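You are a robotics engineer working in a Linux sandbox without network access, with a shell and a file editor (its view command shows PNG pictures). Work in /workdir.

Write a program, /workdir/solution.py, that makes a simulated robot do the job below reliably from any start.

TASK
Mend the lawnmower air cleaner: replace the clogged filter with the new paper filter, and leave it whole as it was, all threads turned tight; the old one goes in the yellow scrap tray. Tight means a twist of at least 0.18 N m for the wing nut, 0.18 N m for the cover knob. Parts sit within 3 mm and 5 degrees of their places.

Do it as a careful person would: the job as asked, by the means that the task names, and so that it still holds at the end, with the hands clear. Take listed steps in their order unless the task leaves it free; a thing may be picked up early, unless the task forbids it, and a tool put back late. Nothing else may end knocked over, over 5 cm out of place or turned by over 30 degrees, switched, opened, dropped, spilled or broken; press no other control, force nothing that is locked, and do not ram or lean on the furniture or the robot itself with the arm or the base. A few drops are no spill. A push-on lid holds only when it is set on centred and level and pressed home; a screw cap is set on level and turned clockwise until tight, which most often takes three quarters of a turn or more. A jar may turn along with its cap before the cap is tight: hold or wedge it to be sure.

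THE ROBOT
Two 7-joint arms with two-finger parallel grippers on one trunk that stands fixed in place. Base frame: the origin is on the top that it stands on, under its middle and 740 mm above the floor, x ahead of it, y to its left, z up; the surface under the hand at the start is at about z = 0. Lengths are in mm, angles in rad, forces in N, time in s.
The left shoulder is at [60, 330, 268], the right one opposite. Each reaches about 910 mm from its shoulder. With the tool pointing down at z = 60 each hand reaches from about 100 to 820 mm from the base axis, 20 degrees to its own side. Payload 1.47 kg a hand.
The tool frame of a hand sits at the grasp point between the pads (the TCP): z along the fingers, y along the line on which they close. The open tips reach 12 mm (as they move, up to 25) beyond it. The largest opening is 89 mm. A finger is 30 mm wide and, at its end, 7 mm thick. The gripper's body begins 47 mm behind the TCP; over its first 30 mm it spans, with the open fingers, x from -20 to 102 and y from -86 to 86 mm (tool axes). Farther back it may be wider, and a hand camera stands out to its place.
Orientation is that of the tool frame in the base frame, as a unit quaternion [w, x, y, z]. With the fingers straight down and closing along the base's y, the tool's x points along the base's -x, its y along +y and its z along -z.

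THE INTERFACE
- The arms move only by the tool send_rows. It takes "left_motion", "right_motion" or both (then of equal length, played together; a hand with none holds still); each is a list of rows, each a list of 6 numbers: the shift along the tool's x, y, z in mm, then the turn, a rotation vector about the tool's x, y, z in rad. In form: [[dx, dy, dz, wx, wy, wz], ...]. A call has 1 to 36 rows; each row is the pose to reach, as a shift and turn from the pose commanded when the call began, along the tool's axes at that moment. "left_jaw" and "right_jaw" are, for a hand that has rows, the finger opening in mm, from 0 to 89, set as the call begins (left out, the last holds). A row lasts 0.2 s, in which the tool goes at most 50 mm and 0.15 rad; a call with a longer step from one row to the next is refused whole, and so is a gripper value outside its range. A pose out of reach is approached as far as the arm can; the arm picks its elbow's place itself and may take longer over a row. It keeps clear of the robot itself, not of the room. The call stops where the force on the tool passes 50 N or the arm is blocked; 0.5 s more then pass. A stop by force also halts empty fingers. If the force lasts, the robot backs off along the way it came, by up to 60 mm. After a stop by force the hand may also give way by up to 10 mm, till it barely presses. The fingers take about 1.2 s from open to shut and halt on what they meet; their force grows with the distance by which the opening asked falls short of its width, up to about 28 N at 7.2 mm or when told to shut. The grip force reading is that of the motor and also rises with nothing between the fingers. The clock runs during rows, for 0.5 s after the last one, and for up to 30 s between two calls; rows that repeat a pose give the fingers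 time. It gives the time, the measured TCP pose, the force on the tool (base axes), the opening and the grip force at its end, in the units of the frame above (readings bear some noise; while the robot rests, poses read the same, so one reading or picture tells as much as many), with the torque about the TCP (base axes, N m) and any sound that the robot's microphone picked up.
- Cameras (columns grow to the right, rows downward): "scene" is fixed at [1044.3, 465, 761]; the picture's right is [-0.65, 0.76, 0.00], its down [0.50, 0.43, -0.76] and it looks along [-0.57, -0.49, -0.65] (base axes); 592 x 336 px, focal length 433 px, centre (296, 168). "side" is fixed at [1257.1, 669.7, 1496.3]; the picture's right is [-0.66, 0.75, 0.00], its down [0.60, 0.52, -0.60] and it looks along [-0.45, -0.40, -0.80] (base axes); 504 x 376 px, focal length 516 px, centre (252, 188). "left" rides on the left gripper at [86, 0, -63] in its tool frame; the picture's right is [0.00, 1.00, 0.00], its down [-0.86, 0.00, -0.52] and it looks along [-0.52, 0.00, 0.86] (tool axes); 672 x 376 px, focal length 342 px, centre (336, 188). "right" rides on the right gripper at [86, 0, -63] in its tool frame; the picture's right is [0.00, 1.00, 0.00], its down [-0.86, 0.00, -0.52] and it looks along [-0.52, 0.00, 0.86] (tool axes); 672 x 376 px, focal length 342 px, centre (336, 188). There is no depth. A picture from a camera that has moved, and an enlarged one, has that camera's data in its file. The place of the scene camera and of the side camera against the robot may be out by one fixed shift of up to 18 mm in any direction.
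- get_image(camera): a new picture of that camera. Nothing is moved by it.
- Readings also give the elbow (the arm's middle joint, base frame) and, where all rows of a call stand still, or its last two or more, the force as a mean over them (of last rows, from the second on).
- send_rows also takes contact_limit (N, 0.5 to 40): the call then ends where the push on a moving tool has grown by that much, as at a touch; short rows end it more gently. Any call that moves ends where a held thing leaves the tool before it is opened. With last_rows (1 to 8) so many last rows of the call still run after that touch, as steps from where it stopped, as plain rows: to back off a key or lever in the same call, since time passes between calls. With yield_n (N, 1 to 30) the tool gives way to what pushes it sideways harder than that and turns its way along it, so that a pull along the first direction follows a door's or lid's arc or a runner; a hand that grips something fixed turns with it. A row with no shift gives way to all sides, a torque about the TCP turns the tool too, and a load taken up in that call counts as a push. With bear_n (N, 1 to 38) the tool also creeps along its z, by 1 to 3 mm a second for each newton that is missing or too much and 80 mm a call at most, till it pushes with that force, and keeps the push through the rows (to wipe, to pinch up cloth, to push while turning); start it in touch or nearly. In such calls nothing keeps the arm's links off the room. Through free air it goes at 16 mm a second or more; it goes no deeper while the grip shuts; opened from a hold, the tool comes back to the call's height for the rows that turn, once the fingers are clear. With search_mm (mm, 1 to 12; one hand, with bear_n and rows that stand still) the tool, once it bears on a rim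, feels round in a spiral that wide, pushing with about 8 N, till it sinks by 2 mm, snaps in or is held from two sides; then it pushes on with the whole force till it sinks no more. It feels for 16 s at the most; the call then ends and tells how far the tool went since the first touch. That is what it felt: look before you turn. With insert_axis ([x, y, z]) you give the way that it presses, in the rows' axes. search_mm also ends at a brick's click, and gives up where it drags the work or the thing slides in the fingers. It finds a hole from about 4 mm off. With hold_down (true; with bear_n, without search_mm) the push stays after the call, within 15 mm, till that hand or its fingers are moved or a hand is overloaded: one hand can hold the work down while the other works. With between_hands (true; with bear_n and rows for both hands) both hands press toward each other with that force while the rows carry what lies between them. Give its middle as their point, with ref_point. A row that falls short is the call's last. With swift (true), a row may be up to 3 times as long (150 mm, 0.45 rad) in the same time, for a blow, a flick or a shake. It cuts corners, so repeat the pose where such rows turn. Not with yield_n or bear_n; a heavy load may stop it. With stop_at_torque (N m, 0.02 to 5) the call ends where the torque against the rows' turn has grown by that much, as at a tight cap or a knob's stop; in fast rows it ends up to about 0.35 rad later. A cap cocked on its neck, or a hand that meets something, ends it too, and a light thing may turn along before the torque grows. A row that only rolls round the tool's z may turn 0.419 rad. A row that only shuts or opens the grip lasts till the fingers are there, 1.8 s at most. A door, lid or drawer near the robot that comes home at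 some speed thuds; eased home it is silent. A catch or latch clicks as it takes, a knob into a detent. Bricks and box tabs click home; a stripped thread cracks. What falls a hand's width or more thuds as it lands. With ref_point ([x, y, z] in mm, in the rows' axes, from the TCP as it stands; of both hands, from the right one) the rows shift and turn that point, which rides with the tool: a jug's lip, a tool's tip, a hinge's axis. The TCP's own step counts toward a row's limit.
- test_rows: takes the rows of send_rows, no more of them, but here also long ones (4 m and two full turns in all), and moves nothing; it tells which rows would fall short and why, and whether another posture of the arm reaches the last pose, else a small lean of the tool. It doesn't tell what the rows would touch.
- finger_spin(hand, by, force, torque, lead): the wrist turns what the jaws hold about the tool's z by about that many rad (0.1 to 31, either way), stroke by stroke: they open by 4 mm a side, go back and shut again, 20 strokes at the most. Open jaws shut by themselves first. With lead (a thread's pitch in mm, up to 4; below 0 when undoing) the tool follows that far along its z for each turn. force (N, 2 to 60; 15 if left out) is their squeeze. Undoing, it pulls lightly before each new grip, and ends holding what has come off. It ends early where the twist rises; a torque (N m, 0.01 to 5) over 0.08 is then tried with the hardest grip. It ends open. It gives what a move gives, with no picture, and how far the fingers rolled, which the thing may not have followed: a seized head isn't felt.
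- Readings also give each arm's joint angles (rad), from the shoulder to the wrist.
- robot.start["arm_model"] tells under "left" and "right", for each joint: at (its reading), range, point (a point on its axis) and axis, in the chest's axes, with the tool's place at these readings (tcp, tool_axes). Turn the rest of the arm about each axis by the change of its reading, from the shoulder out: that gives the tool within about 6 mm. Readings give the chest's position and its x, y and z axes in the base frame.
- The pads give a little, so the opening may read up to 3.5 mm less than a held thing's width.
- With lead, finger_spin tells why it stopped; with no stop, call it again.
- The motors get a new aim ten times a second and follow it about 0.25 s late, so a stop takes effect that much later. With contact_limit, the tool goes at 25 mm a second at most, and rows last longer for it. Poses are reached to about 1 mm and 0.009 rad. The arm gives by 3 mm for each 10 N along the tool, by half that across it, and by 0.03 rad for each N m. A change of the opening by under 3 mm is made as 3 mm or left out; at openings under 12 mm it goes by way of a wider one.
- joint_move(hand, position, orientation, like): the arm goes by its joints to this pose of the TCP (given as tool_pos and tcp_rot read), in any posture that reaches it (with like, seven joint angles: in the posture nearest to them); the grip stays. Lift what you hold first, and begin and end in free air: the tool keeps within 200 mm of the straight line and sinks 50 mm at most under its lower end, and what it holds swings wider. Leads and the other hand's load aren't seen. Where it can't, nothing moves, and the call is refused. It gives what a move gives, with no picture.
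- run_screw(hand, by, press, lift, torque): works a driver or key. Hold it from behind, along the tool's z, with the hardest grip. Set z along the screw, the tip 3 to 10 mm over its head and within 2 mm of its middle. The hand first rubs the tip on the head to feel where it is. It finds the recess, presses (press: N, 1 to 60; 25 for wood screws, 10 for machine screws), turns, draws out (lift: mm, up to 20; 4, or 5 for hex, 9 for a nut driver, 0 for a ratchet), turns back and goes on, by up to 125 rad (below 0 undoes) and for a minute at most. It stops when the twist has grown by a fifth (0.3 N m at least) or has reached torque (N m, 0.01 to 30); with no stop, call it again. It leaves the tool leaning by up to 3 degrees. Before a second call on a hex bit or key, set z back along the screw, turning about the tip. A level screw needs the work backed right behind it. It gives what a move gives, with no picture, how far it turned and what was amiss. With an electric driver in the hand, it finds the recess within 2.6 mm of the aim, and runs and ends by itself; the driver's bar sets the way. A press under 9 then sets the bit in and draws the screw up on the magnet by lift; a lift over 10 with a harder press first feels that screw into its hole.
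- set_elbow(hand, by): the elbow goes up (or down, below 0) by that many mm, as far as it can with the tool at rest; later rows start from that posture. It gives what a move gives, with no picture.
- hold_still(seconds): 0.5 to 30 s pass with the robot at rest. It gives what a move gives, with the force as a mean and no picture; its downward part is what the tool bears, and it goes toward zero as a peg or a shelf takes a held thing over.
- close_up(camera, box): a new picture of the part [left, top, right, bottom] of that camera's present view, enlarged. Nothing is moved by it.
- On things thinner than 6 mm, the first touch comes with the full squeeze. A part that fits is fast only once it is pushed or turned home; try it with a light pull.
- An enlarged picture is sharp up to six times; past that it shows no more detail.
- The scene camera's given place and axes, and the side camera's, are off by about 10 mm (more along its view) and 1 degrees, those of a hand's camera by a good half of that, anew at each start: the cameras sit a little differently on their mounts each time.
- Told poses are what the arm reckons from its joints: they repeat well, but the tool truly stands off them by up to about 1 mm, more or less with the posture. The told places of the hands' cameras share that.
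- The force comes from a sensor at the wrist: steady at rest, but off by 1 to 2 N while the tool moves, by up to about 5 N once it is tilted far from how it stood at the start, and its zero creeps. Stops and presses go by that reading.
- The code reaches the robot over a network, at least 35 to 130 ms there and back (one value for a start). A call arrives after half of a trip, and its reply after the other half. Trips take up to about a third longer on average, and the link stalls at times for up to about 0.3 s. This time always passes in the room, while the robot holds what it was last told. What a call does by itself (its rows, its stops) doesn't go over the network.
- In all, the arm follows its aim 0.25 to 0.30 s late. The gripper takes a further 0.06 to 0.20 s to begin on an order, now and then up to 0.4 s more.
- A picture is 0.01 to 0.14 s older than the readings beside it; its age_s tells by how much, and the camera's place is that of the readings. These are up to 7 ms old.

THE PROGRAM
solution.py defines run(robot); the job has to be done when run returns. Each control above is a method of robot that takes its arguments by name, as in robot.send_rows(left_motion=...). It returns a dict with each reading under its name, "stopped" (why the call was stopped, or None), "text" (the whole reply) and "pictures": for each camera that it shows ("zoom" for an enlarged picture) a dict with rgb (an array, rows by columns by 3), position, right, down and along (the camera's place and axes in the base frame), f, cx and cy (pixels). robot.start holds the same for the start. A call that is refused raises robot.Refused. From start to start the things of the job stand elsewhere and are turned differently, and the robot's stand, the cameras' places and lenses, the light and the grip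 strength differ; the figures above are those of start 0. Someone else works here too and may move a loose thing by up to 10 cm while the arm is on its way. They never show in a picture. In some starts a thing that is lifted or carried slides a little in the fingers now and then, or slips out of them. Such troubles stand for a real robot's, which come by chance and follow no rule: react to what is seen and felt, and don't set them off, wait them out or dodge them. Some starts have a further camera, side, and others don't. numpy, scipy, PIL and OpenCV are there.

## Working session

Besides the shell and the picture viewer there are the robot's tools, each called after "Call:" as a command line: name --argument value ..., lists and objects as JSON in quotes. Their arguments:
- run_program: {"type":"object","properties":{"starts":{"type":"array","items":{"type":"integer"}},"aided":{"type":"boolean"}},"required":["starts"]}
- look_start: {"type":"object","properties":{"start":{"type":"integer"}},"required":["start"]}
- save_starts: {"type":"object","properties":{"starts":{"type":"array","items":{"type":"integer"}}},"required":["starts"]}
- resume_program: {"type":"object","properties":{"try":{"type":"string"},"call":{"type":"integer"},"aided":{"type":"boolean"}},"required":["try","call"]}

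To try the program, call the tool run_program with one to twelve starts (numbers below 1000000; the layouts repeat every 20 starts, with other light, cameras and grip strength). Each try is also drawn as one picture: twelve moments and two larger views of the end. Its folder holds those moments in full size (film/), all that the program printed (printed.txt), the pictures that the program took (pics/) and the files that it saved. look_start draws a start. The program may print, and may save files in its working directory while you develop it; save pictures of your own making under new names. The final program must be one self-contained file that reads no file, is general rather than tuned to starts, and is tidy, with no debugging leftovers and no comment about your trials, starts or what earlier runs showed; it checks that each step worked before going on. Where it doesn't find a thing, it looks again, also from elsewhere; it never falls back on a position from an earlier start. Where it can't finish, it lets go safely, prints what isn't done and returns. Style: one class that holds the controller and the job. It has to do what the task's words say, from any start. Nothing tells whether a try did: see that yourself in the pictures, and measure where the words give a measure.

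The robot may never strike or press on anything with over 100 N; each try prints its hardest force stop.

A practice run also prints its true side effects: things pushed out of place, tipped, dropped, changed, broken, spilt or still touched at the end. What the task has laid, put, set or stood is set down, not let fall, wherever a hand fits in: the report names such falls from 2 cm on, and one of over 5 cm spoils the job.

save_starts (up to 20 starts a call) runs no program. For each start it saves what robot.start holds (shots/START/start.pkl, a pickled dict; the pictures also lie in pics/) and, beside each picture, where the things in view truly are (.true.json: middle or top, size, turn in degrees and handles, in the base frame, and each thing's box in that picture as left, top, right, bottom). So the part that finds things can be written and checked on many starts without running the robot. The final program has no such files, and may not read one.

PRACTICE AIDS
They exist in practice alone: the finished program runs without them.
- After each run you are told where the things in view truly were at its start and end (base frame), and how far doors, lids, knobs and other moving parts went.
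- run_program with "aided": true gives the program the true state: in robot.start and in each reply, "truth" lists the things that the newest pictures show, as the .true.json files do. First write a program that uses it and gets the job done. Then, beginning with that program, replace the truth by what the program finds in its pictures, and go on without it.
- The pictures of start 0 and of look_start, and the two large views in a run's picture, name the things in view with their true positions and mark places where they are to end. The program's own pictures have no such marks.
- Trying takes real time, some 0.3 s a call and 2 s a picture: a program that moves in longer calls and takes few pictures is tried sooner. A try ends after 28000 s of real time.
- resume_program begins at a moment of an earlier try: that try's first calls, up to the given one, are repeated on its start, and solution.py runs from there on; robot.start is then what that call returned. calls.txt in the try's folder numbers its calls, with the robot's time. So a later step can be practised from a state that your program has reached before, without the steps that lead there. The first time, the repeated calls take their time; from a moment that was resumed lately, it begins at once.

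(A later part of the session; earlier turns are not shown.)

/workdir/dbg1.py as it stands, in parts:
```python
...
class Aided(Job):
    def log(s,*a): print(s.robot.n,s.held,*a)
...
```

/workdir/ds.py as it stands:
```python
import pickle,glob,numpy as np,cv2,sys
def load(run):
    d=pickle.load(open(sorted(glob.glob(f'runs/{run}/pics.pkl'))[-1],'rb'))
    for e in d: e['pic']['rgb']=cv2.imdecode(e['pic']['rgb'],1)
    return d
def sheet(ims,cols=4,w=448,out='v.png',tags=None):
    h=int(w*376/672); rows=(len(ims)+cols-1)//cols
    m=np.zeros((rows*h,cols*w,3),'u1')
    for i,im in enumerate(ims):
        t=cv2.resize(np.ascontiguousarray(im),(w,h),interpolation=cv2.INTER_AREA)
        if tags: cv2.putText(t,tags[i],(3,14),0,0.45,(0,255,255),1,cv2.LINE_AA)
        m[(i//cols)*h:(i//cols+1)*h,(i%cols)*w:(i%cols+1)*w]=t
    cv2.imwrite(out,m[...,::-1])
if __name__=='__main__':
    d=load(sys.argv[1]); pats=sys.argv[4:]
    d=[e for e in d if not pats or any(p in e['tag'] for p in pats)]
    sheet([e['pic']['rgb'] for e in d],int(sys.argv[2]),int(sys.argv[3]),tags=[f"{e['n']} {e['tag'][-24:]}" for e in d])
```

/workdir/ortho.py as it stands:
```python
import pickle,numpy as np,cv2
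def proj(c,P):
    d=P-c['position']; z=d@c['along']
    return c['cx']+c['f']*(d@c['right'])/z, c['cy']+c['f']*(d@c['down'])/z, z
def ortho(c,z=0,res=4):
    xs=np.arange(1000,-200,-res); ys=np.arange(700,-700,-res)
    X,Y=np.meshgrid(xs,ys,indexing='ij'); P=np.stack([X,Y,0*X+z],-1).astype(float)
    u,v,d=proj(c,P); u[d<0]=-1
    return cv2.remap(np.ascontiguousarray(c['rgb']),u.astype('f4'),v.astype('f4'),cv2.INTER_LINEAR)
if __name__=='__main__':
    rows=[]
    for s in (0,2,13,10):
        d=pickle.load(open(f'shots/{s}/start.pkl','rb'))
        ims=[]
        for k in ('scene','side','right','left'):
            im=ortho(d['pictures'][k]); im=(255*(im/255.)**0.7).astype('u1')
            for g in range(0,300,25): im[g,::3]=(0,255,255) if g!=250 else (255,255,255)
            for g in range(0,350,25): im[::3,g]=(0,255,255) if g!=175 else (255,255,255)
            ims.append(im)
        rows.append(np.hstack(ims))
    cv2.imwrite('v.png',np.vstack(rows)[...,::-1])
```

View /workdir/v.png

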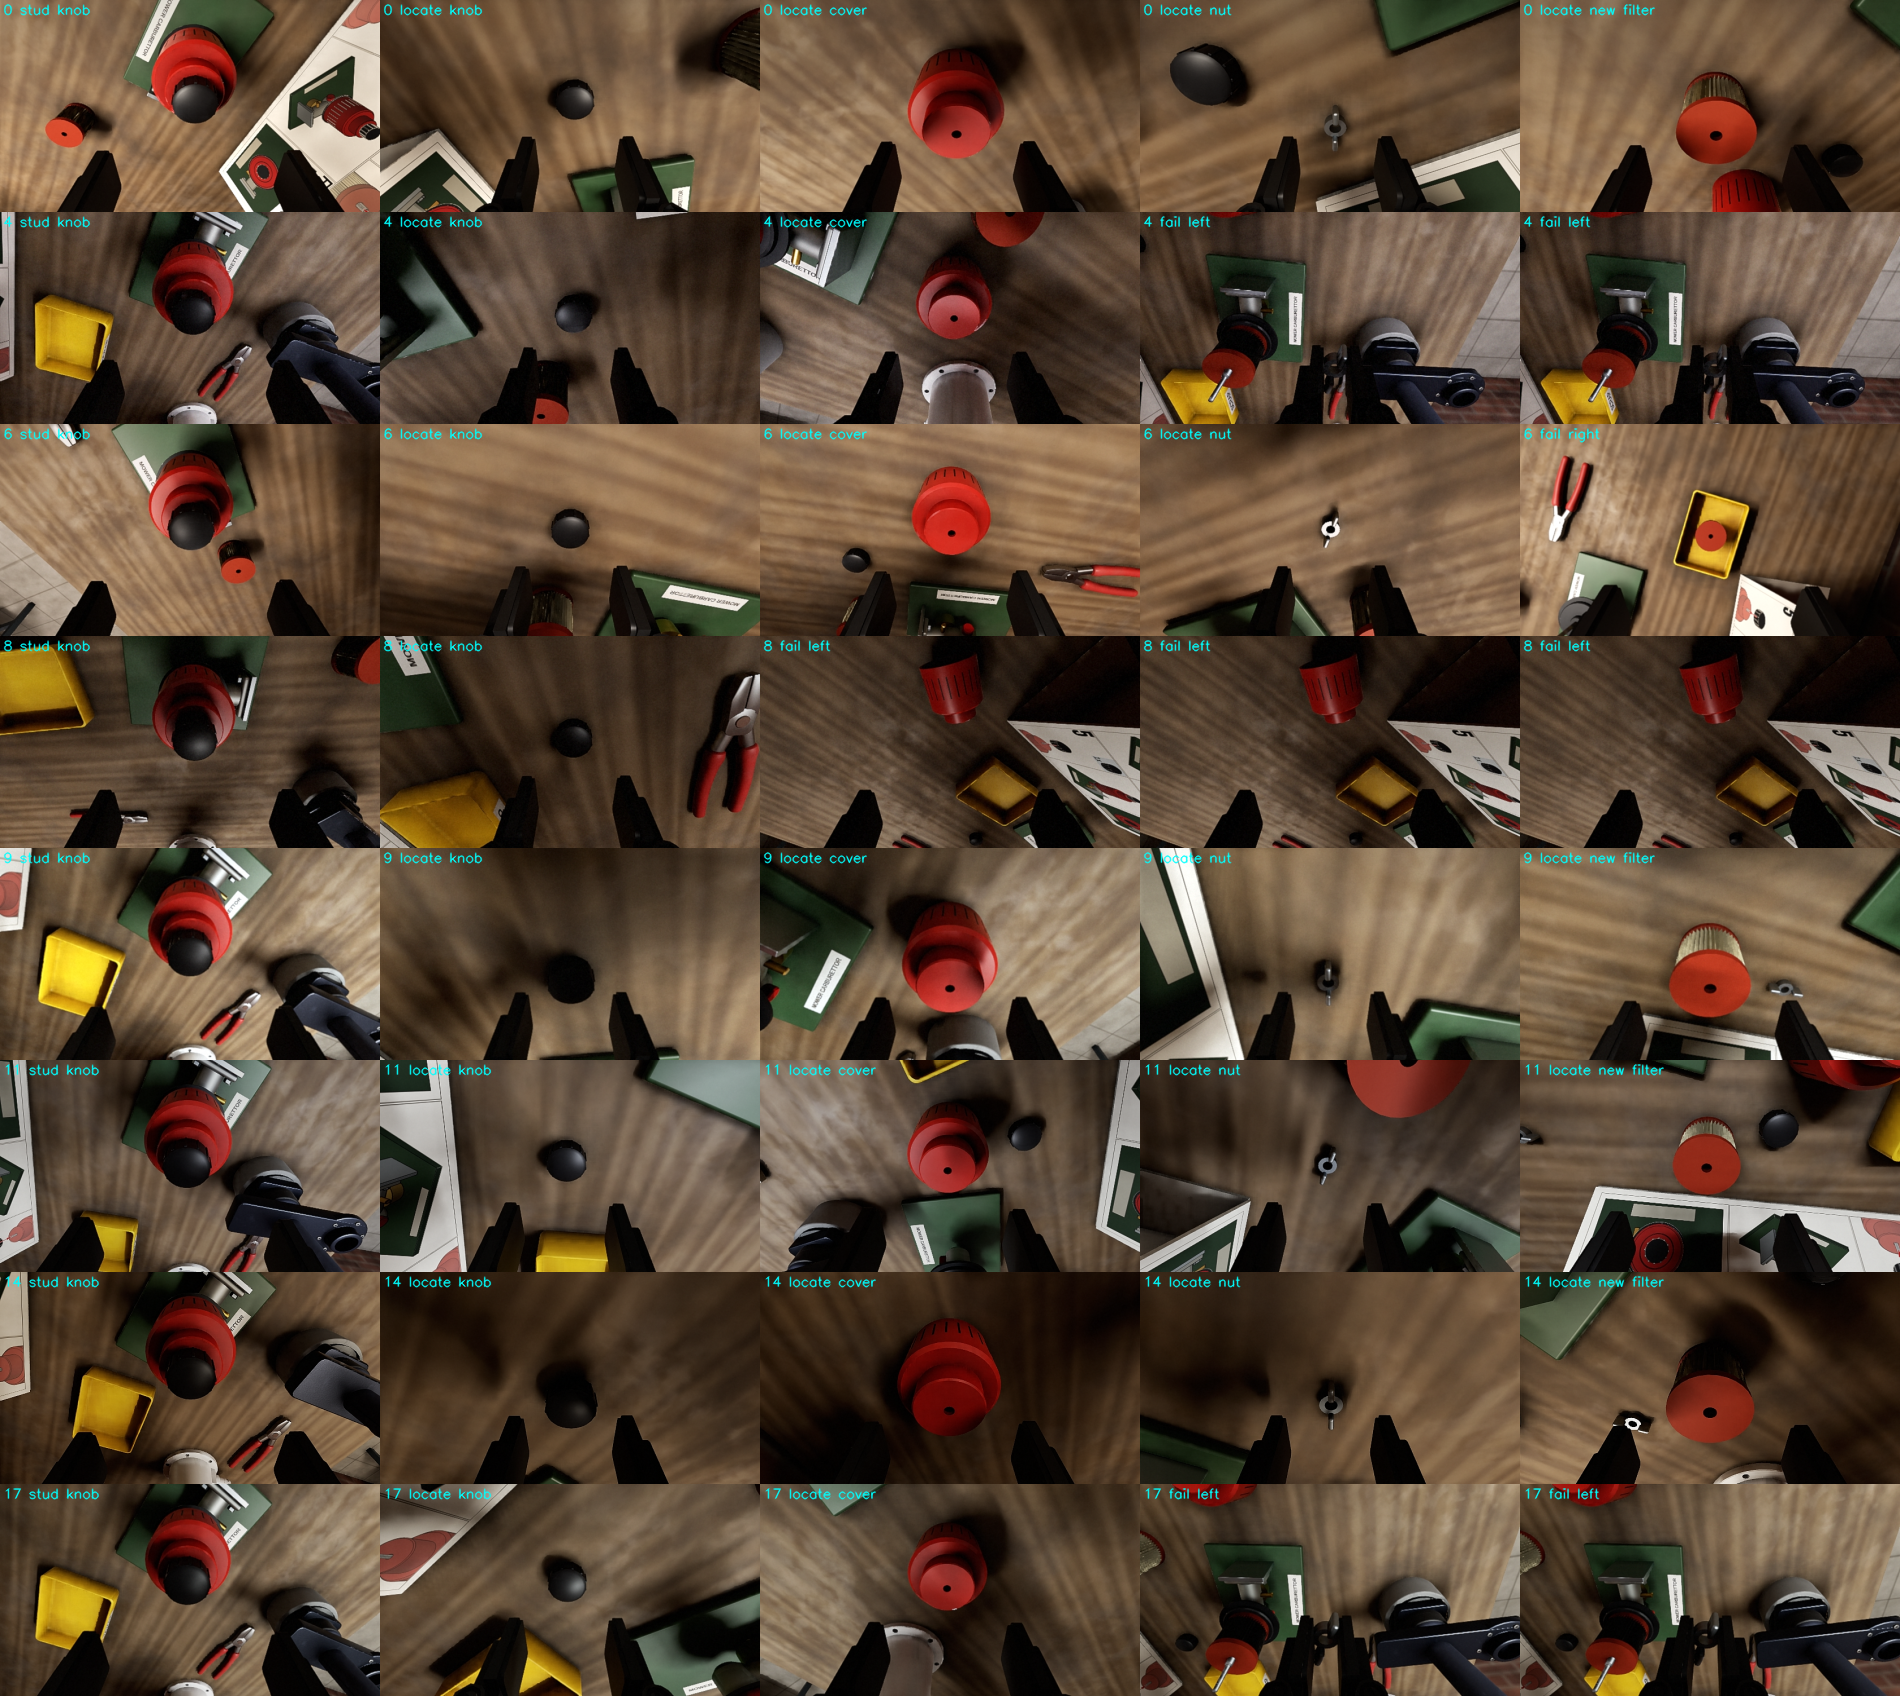

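```bash
cd /workdir && python3 - <<'EOF'
import ds,cv2,numpy as np
ims=[];tags=[]
for s,pat in ((4,'locate knob'),(14,'locate knob'),(9,'locate knob'),(11,'locate nut'),(9,'locate nut'),(14,'locate new filter'),(4,'locate cover'),(8,'fail left')):
    d=ds.load(f'017_start{s}'); e=[e for e in d if e['tag']==pat][-1]
    im=cv2.GaussianBlur(e['pic']['rgb'].astype('f4'),(0,0),1.0); l=np.log(im+4)
    a=l[...,0]-l[...,1]; b=l[...,1]-l[...,2]
    g=lambda x,lo,hi:cv2.applyColorMap(np.clip((x-lo)/(hi-lo)*255,0,255).astype('u1'),cv2.COLORMAP_TURBO)[...,::-1]
    ims+=[np.clip((l-1.4)/4.2*255,0,255).astype('u1'),g(a,-0.5,1.5),g(b,-0.5,1.5),g(a+b,-0.3,1.3)]; tags+=[f'{s} {pat}','a','b','a+b']
ds.sheet(ims,4,400,tags=tags)
EOF
```

```text
(no output)
```

View /workdir/v.png

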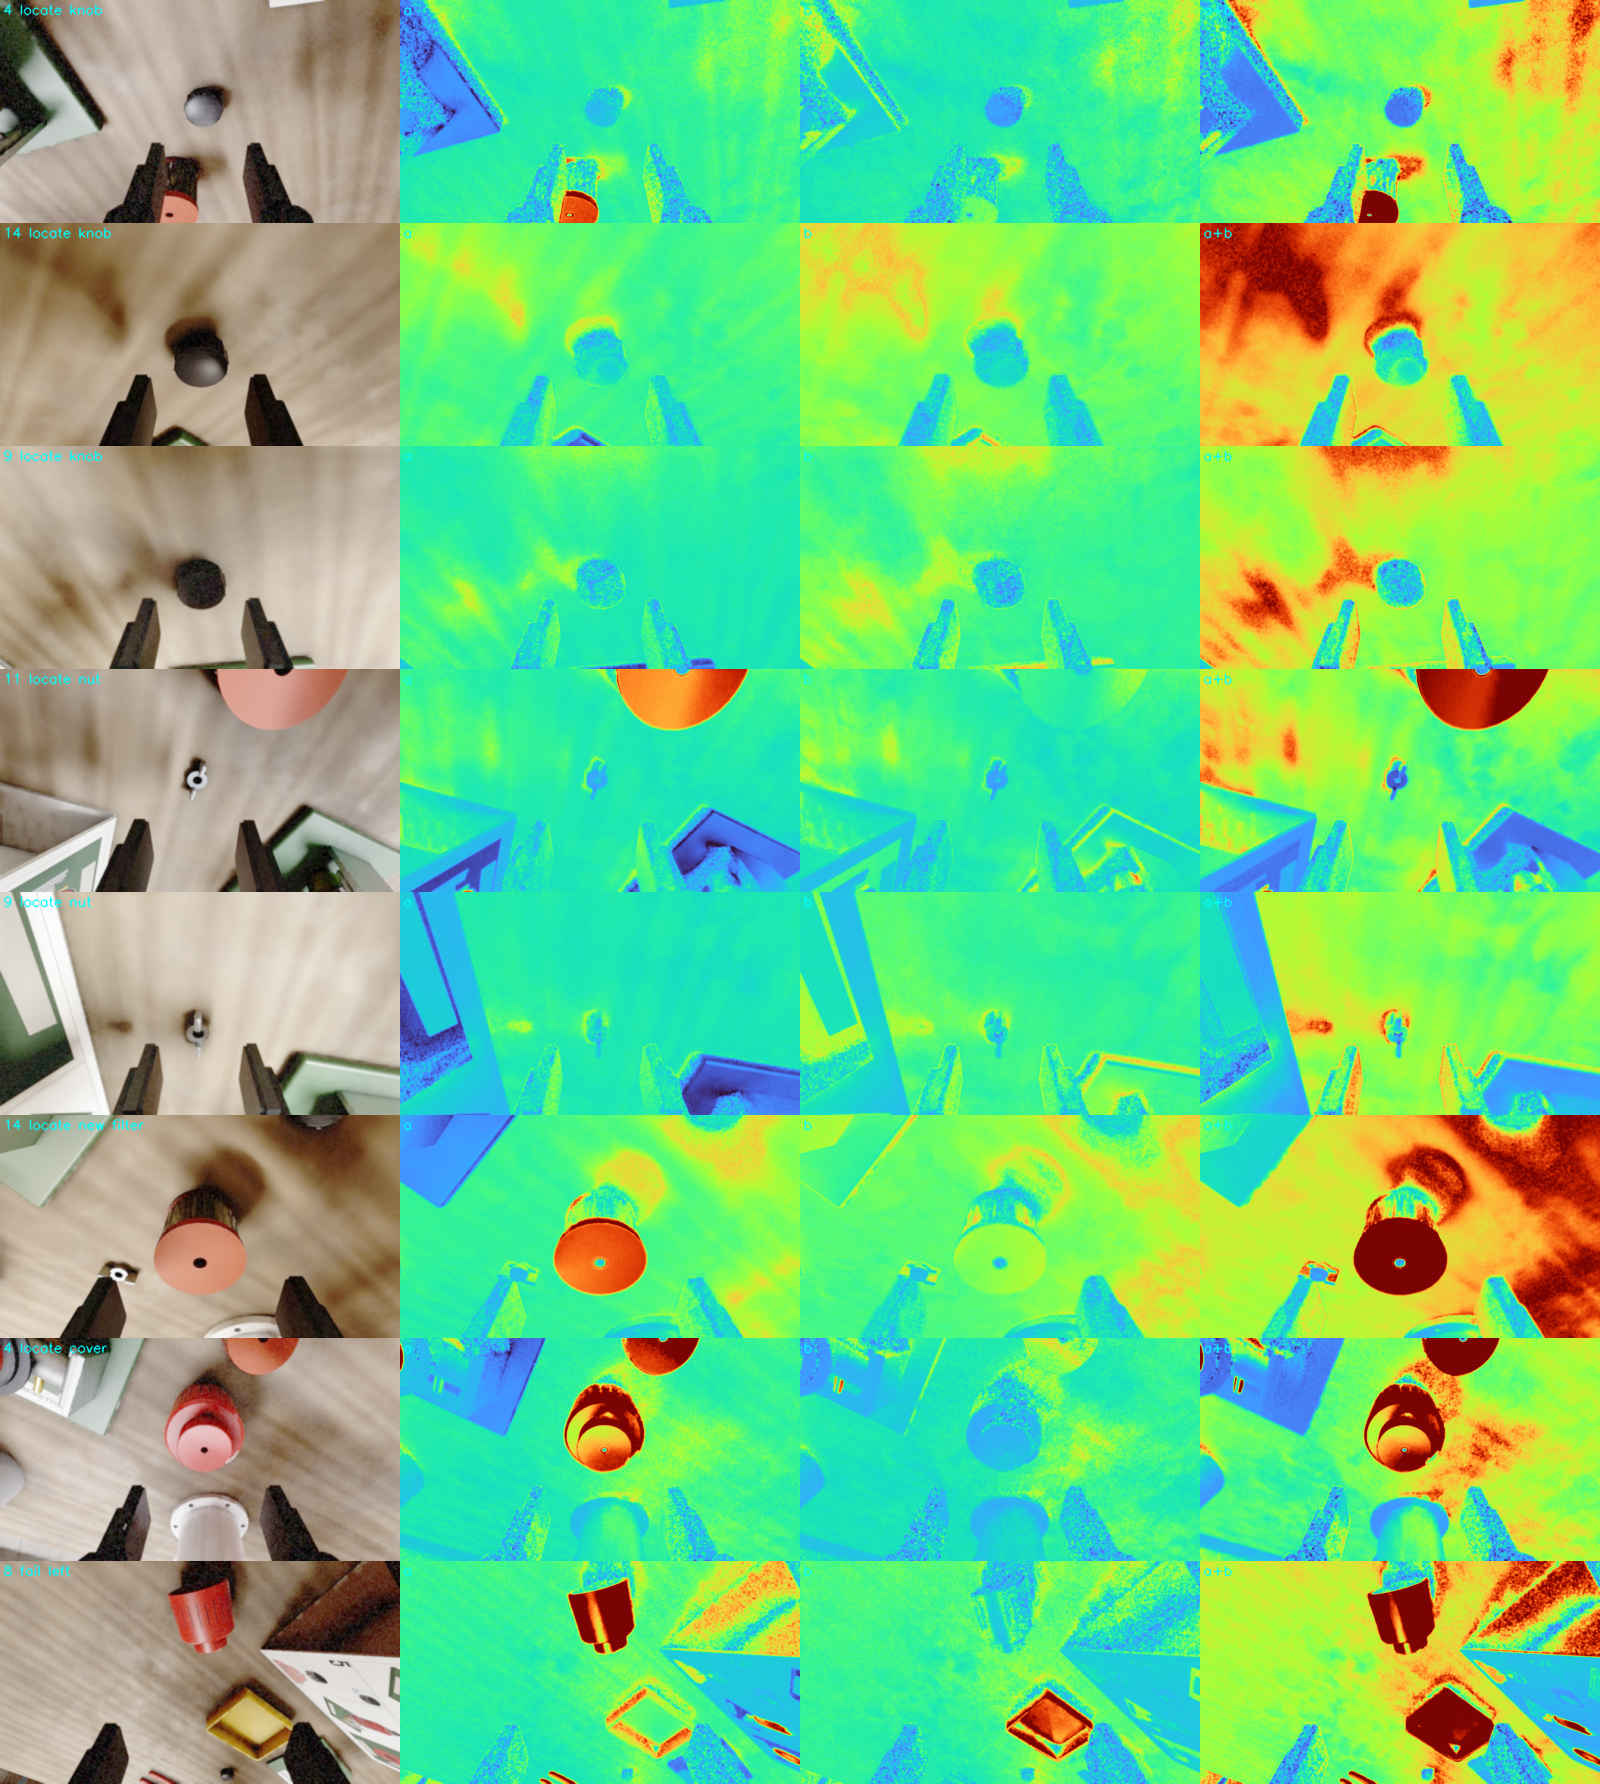

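```bash
cd /workdir && python3 - <<'EOF'
import ds,cv2,numpy as np
from ortho import proj
def crop(e,P,half,n=470):
    c=e['pic']; u,v,z=proj(c,np.array(P,float)); r=c['f']*half/z
    M=np.array([[2*r/n,0,u-r],[0,2*r/n,v-r]]); im=cv2.warpAffine(c['rgb'],M,(n,n),flags=cv2.INTER_CUBIC|cv2.WARP_INVERSE_MAP)
    return (255*(im/255.)**0.55).astype('u1')
d8=ds.load('017_start8'); d13=ds.load('017_start13'); d6=ds.load('017_start6'); d0=ds.load('017_start0'); d9=ds.load('017_start9')
g=lambda d,t,i=-1:[e for e in d if t in e['tag']][i]
T=lambda e,k:e['truth'][k]['centre']
ims=[]
e=g(d8,'fail left'); ims.append(crop(e,T(e,'cover'),65))
e=g(d13,'tipped'); ims.append(crop(e,T(e,'cover'),65))
e=g(d6,'locate cover'); ims.append(crop(e,T(e,'cover'),70))
e=g(d0,'locate nut'); ims.append(crop(e,T(e,'knob'),32))
e=g(d9,'stud calib',0); ims.append(crop(e,np.add(T(e,'cover'),(0,0,25)),65))
e=g(d9,'mount/picture',0); ims.append(e['pic']['rgb'][:,148:524]); ims[-1]=cv2.resize(ims[-1],(470,470))
e=g(d9,'zoom nut',1); ims.append(crop(e,T(e,'nut'),24))
e=g(d0,'zoom nut',1); ims.append(crop(e,T(e,'nut'),24))
cv2.imwrite('v.png',np.vstack([np.hstack(ims[:4]),np.hstack(ims[4:])])[...,::-1])
EOF
```

```text
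(no output)
```

View /workdir/v.png

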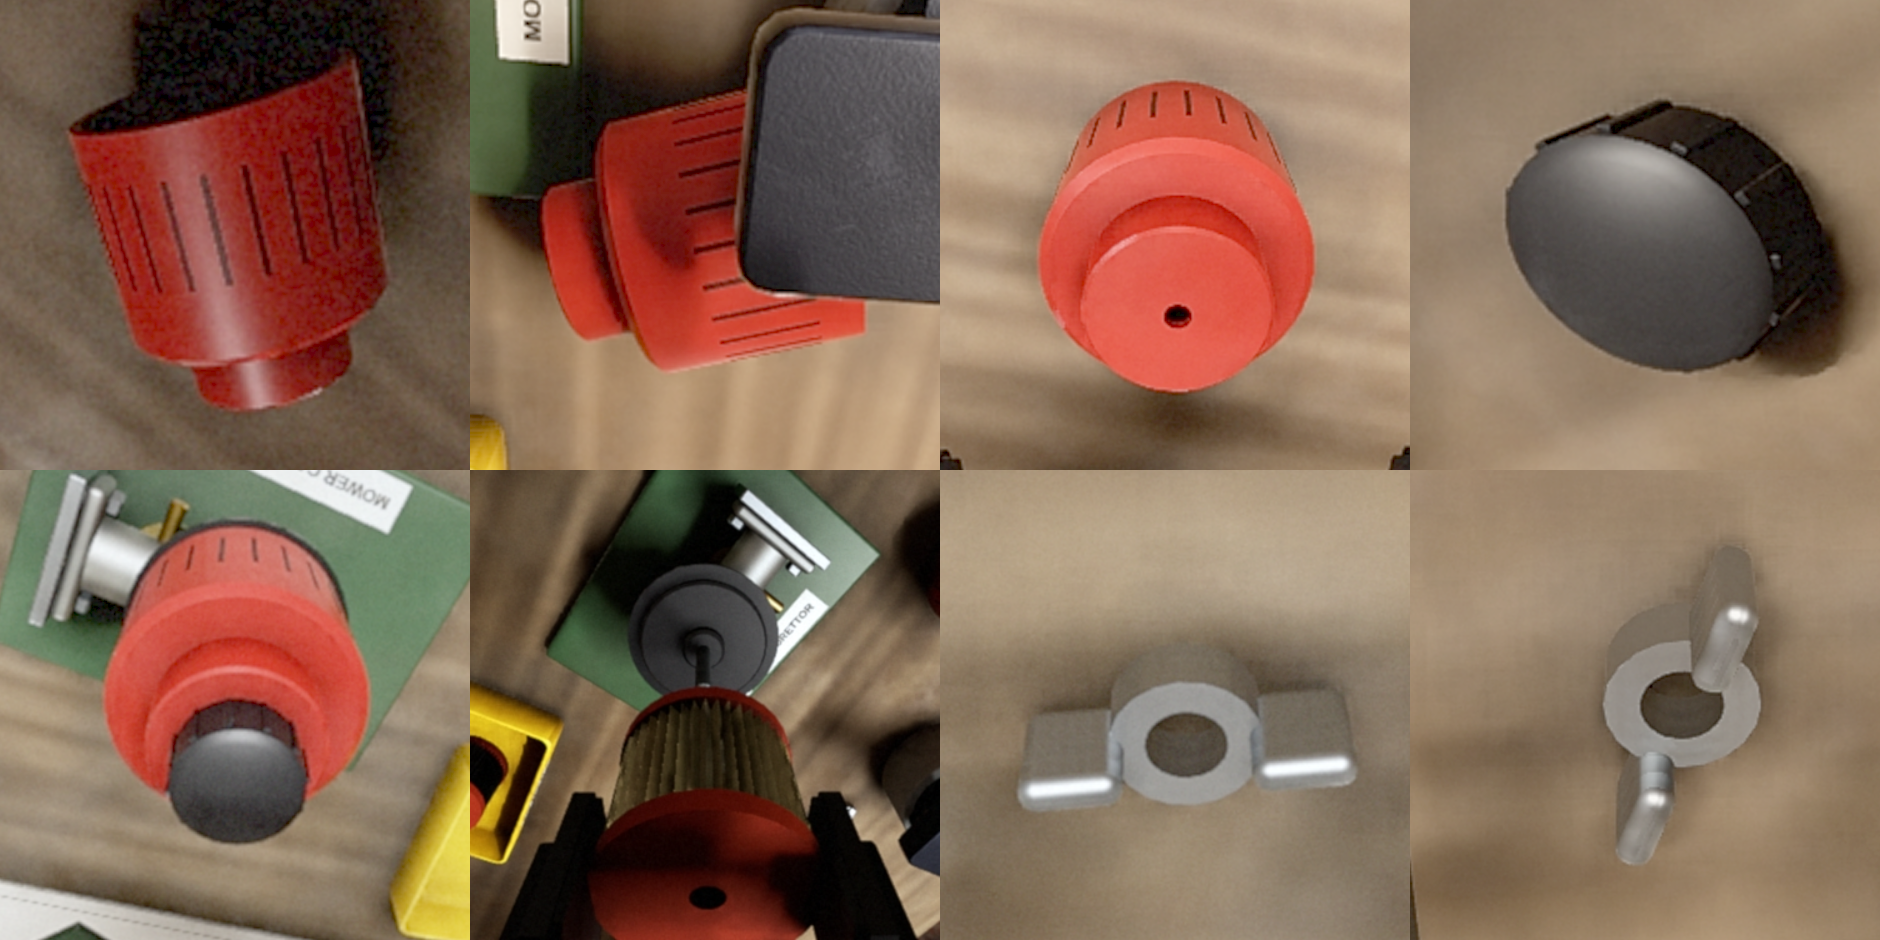

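```bash
cd /workdir && python3 - <<'EOF'
import ds,cv2,numpy as np,pickle
from ortho import proj
# leaflet and mast geometry: overlay guesses
ims=[]
def draw(c,P,col,closed=True):
    u,v,z=proj(c,np.array(P,float))
    if z.min()>10: cv2.polylines(c['im'],[np.int32(np.stack([u,v],1)*16)],closed,col,1,cv2.LINE_AA,4)
for run,i in (('017_start9',4),('017_start9',5),('017_start9',0),('017_start0',0),('017_start0',3),('017_start0',4),('017_start8',0),('017_start8',3),('017_start14',7)):
    d=ds.load(run); e=d[i]; c=e['pic']; c['im']=(255*(c['rgb']/255.)**0.6).astype('u1').copy()
    t=d[-1]['truth']['leaflet']; y=np.radians(t['yaw']); R=np.array([[np.cos(y),-np.sin(y),0],[np.sin(y),np.cos(y),0],[0,0,1]]); o=np.array(t['centre'])*(1,1,0)
    draw(c,o+np.array([(-210,-96,0),(210,-96,0),(210,40,265),(-210,40,265)])@R.T,(0,255,0))
    draw(c,o+np.array([(-210,96,0),(210,96,0)])@R.T,(0,255,255))
    draw(c,o+np.array([(-400,150,0),(0,150,0),(400,150,0)])@R.T,(255,0,255),False)
    a=np.linspace(0,6.28,30)
    for r,z in ((45,0),(65,100)): draw(c,np.stack([r*np.cos(a),r*np.sin(a),0*a+z],1),(255,255,0))
    draw(c,[(0,0,0),(0,0,300)],(255,255,0))
    ims.append(c['im'])
ds.sheet(ims,3,640)
EOF
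```

```text
(no output)
```

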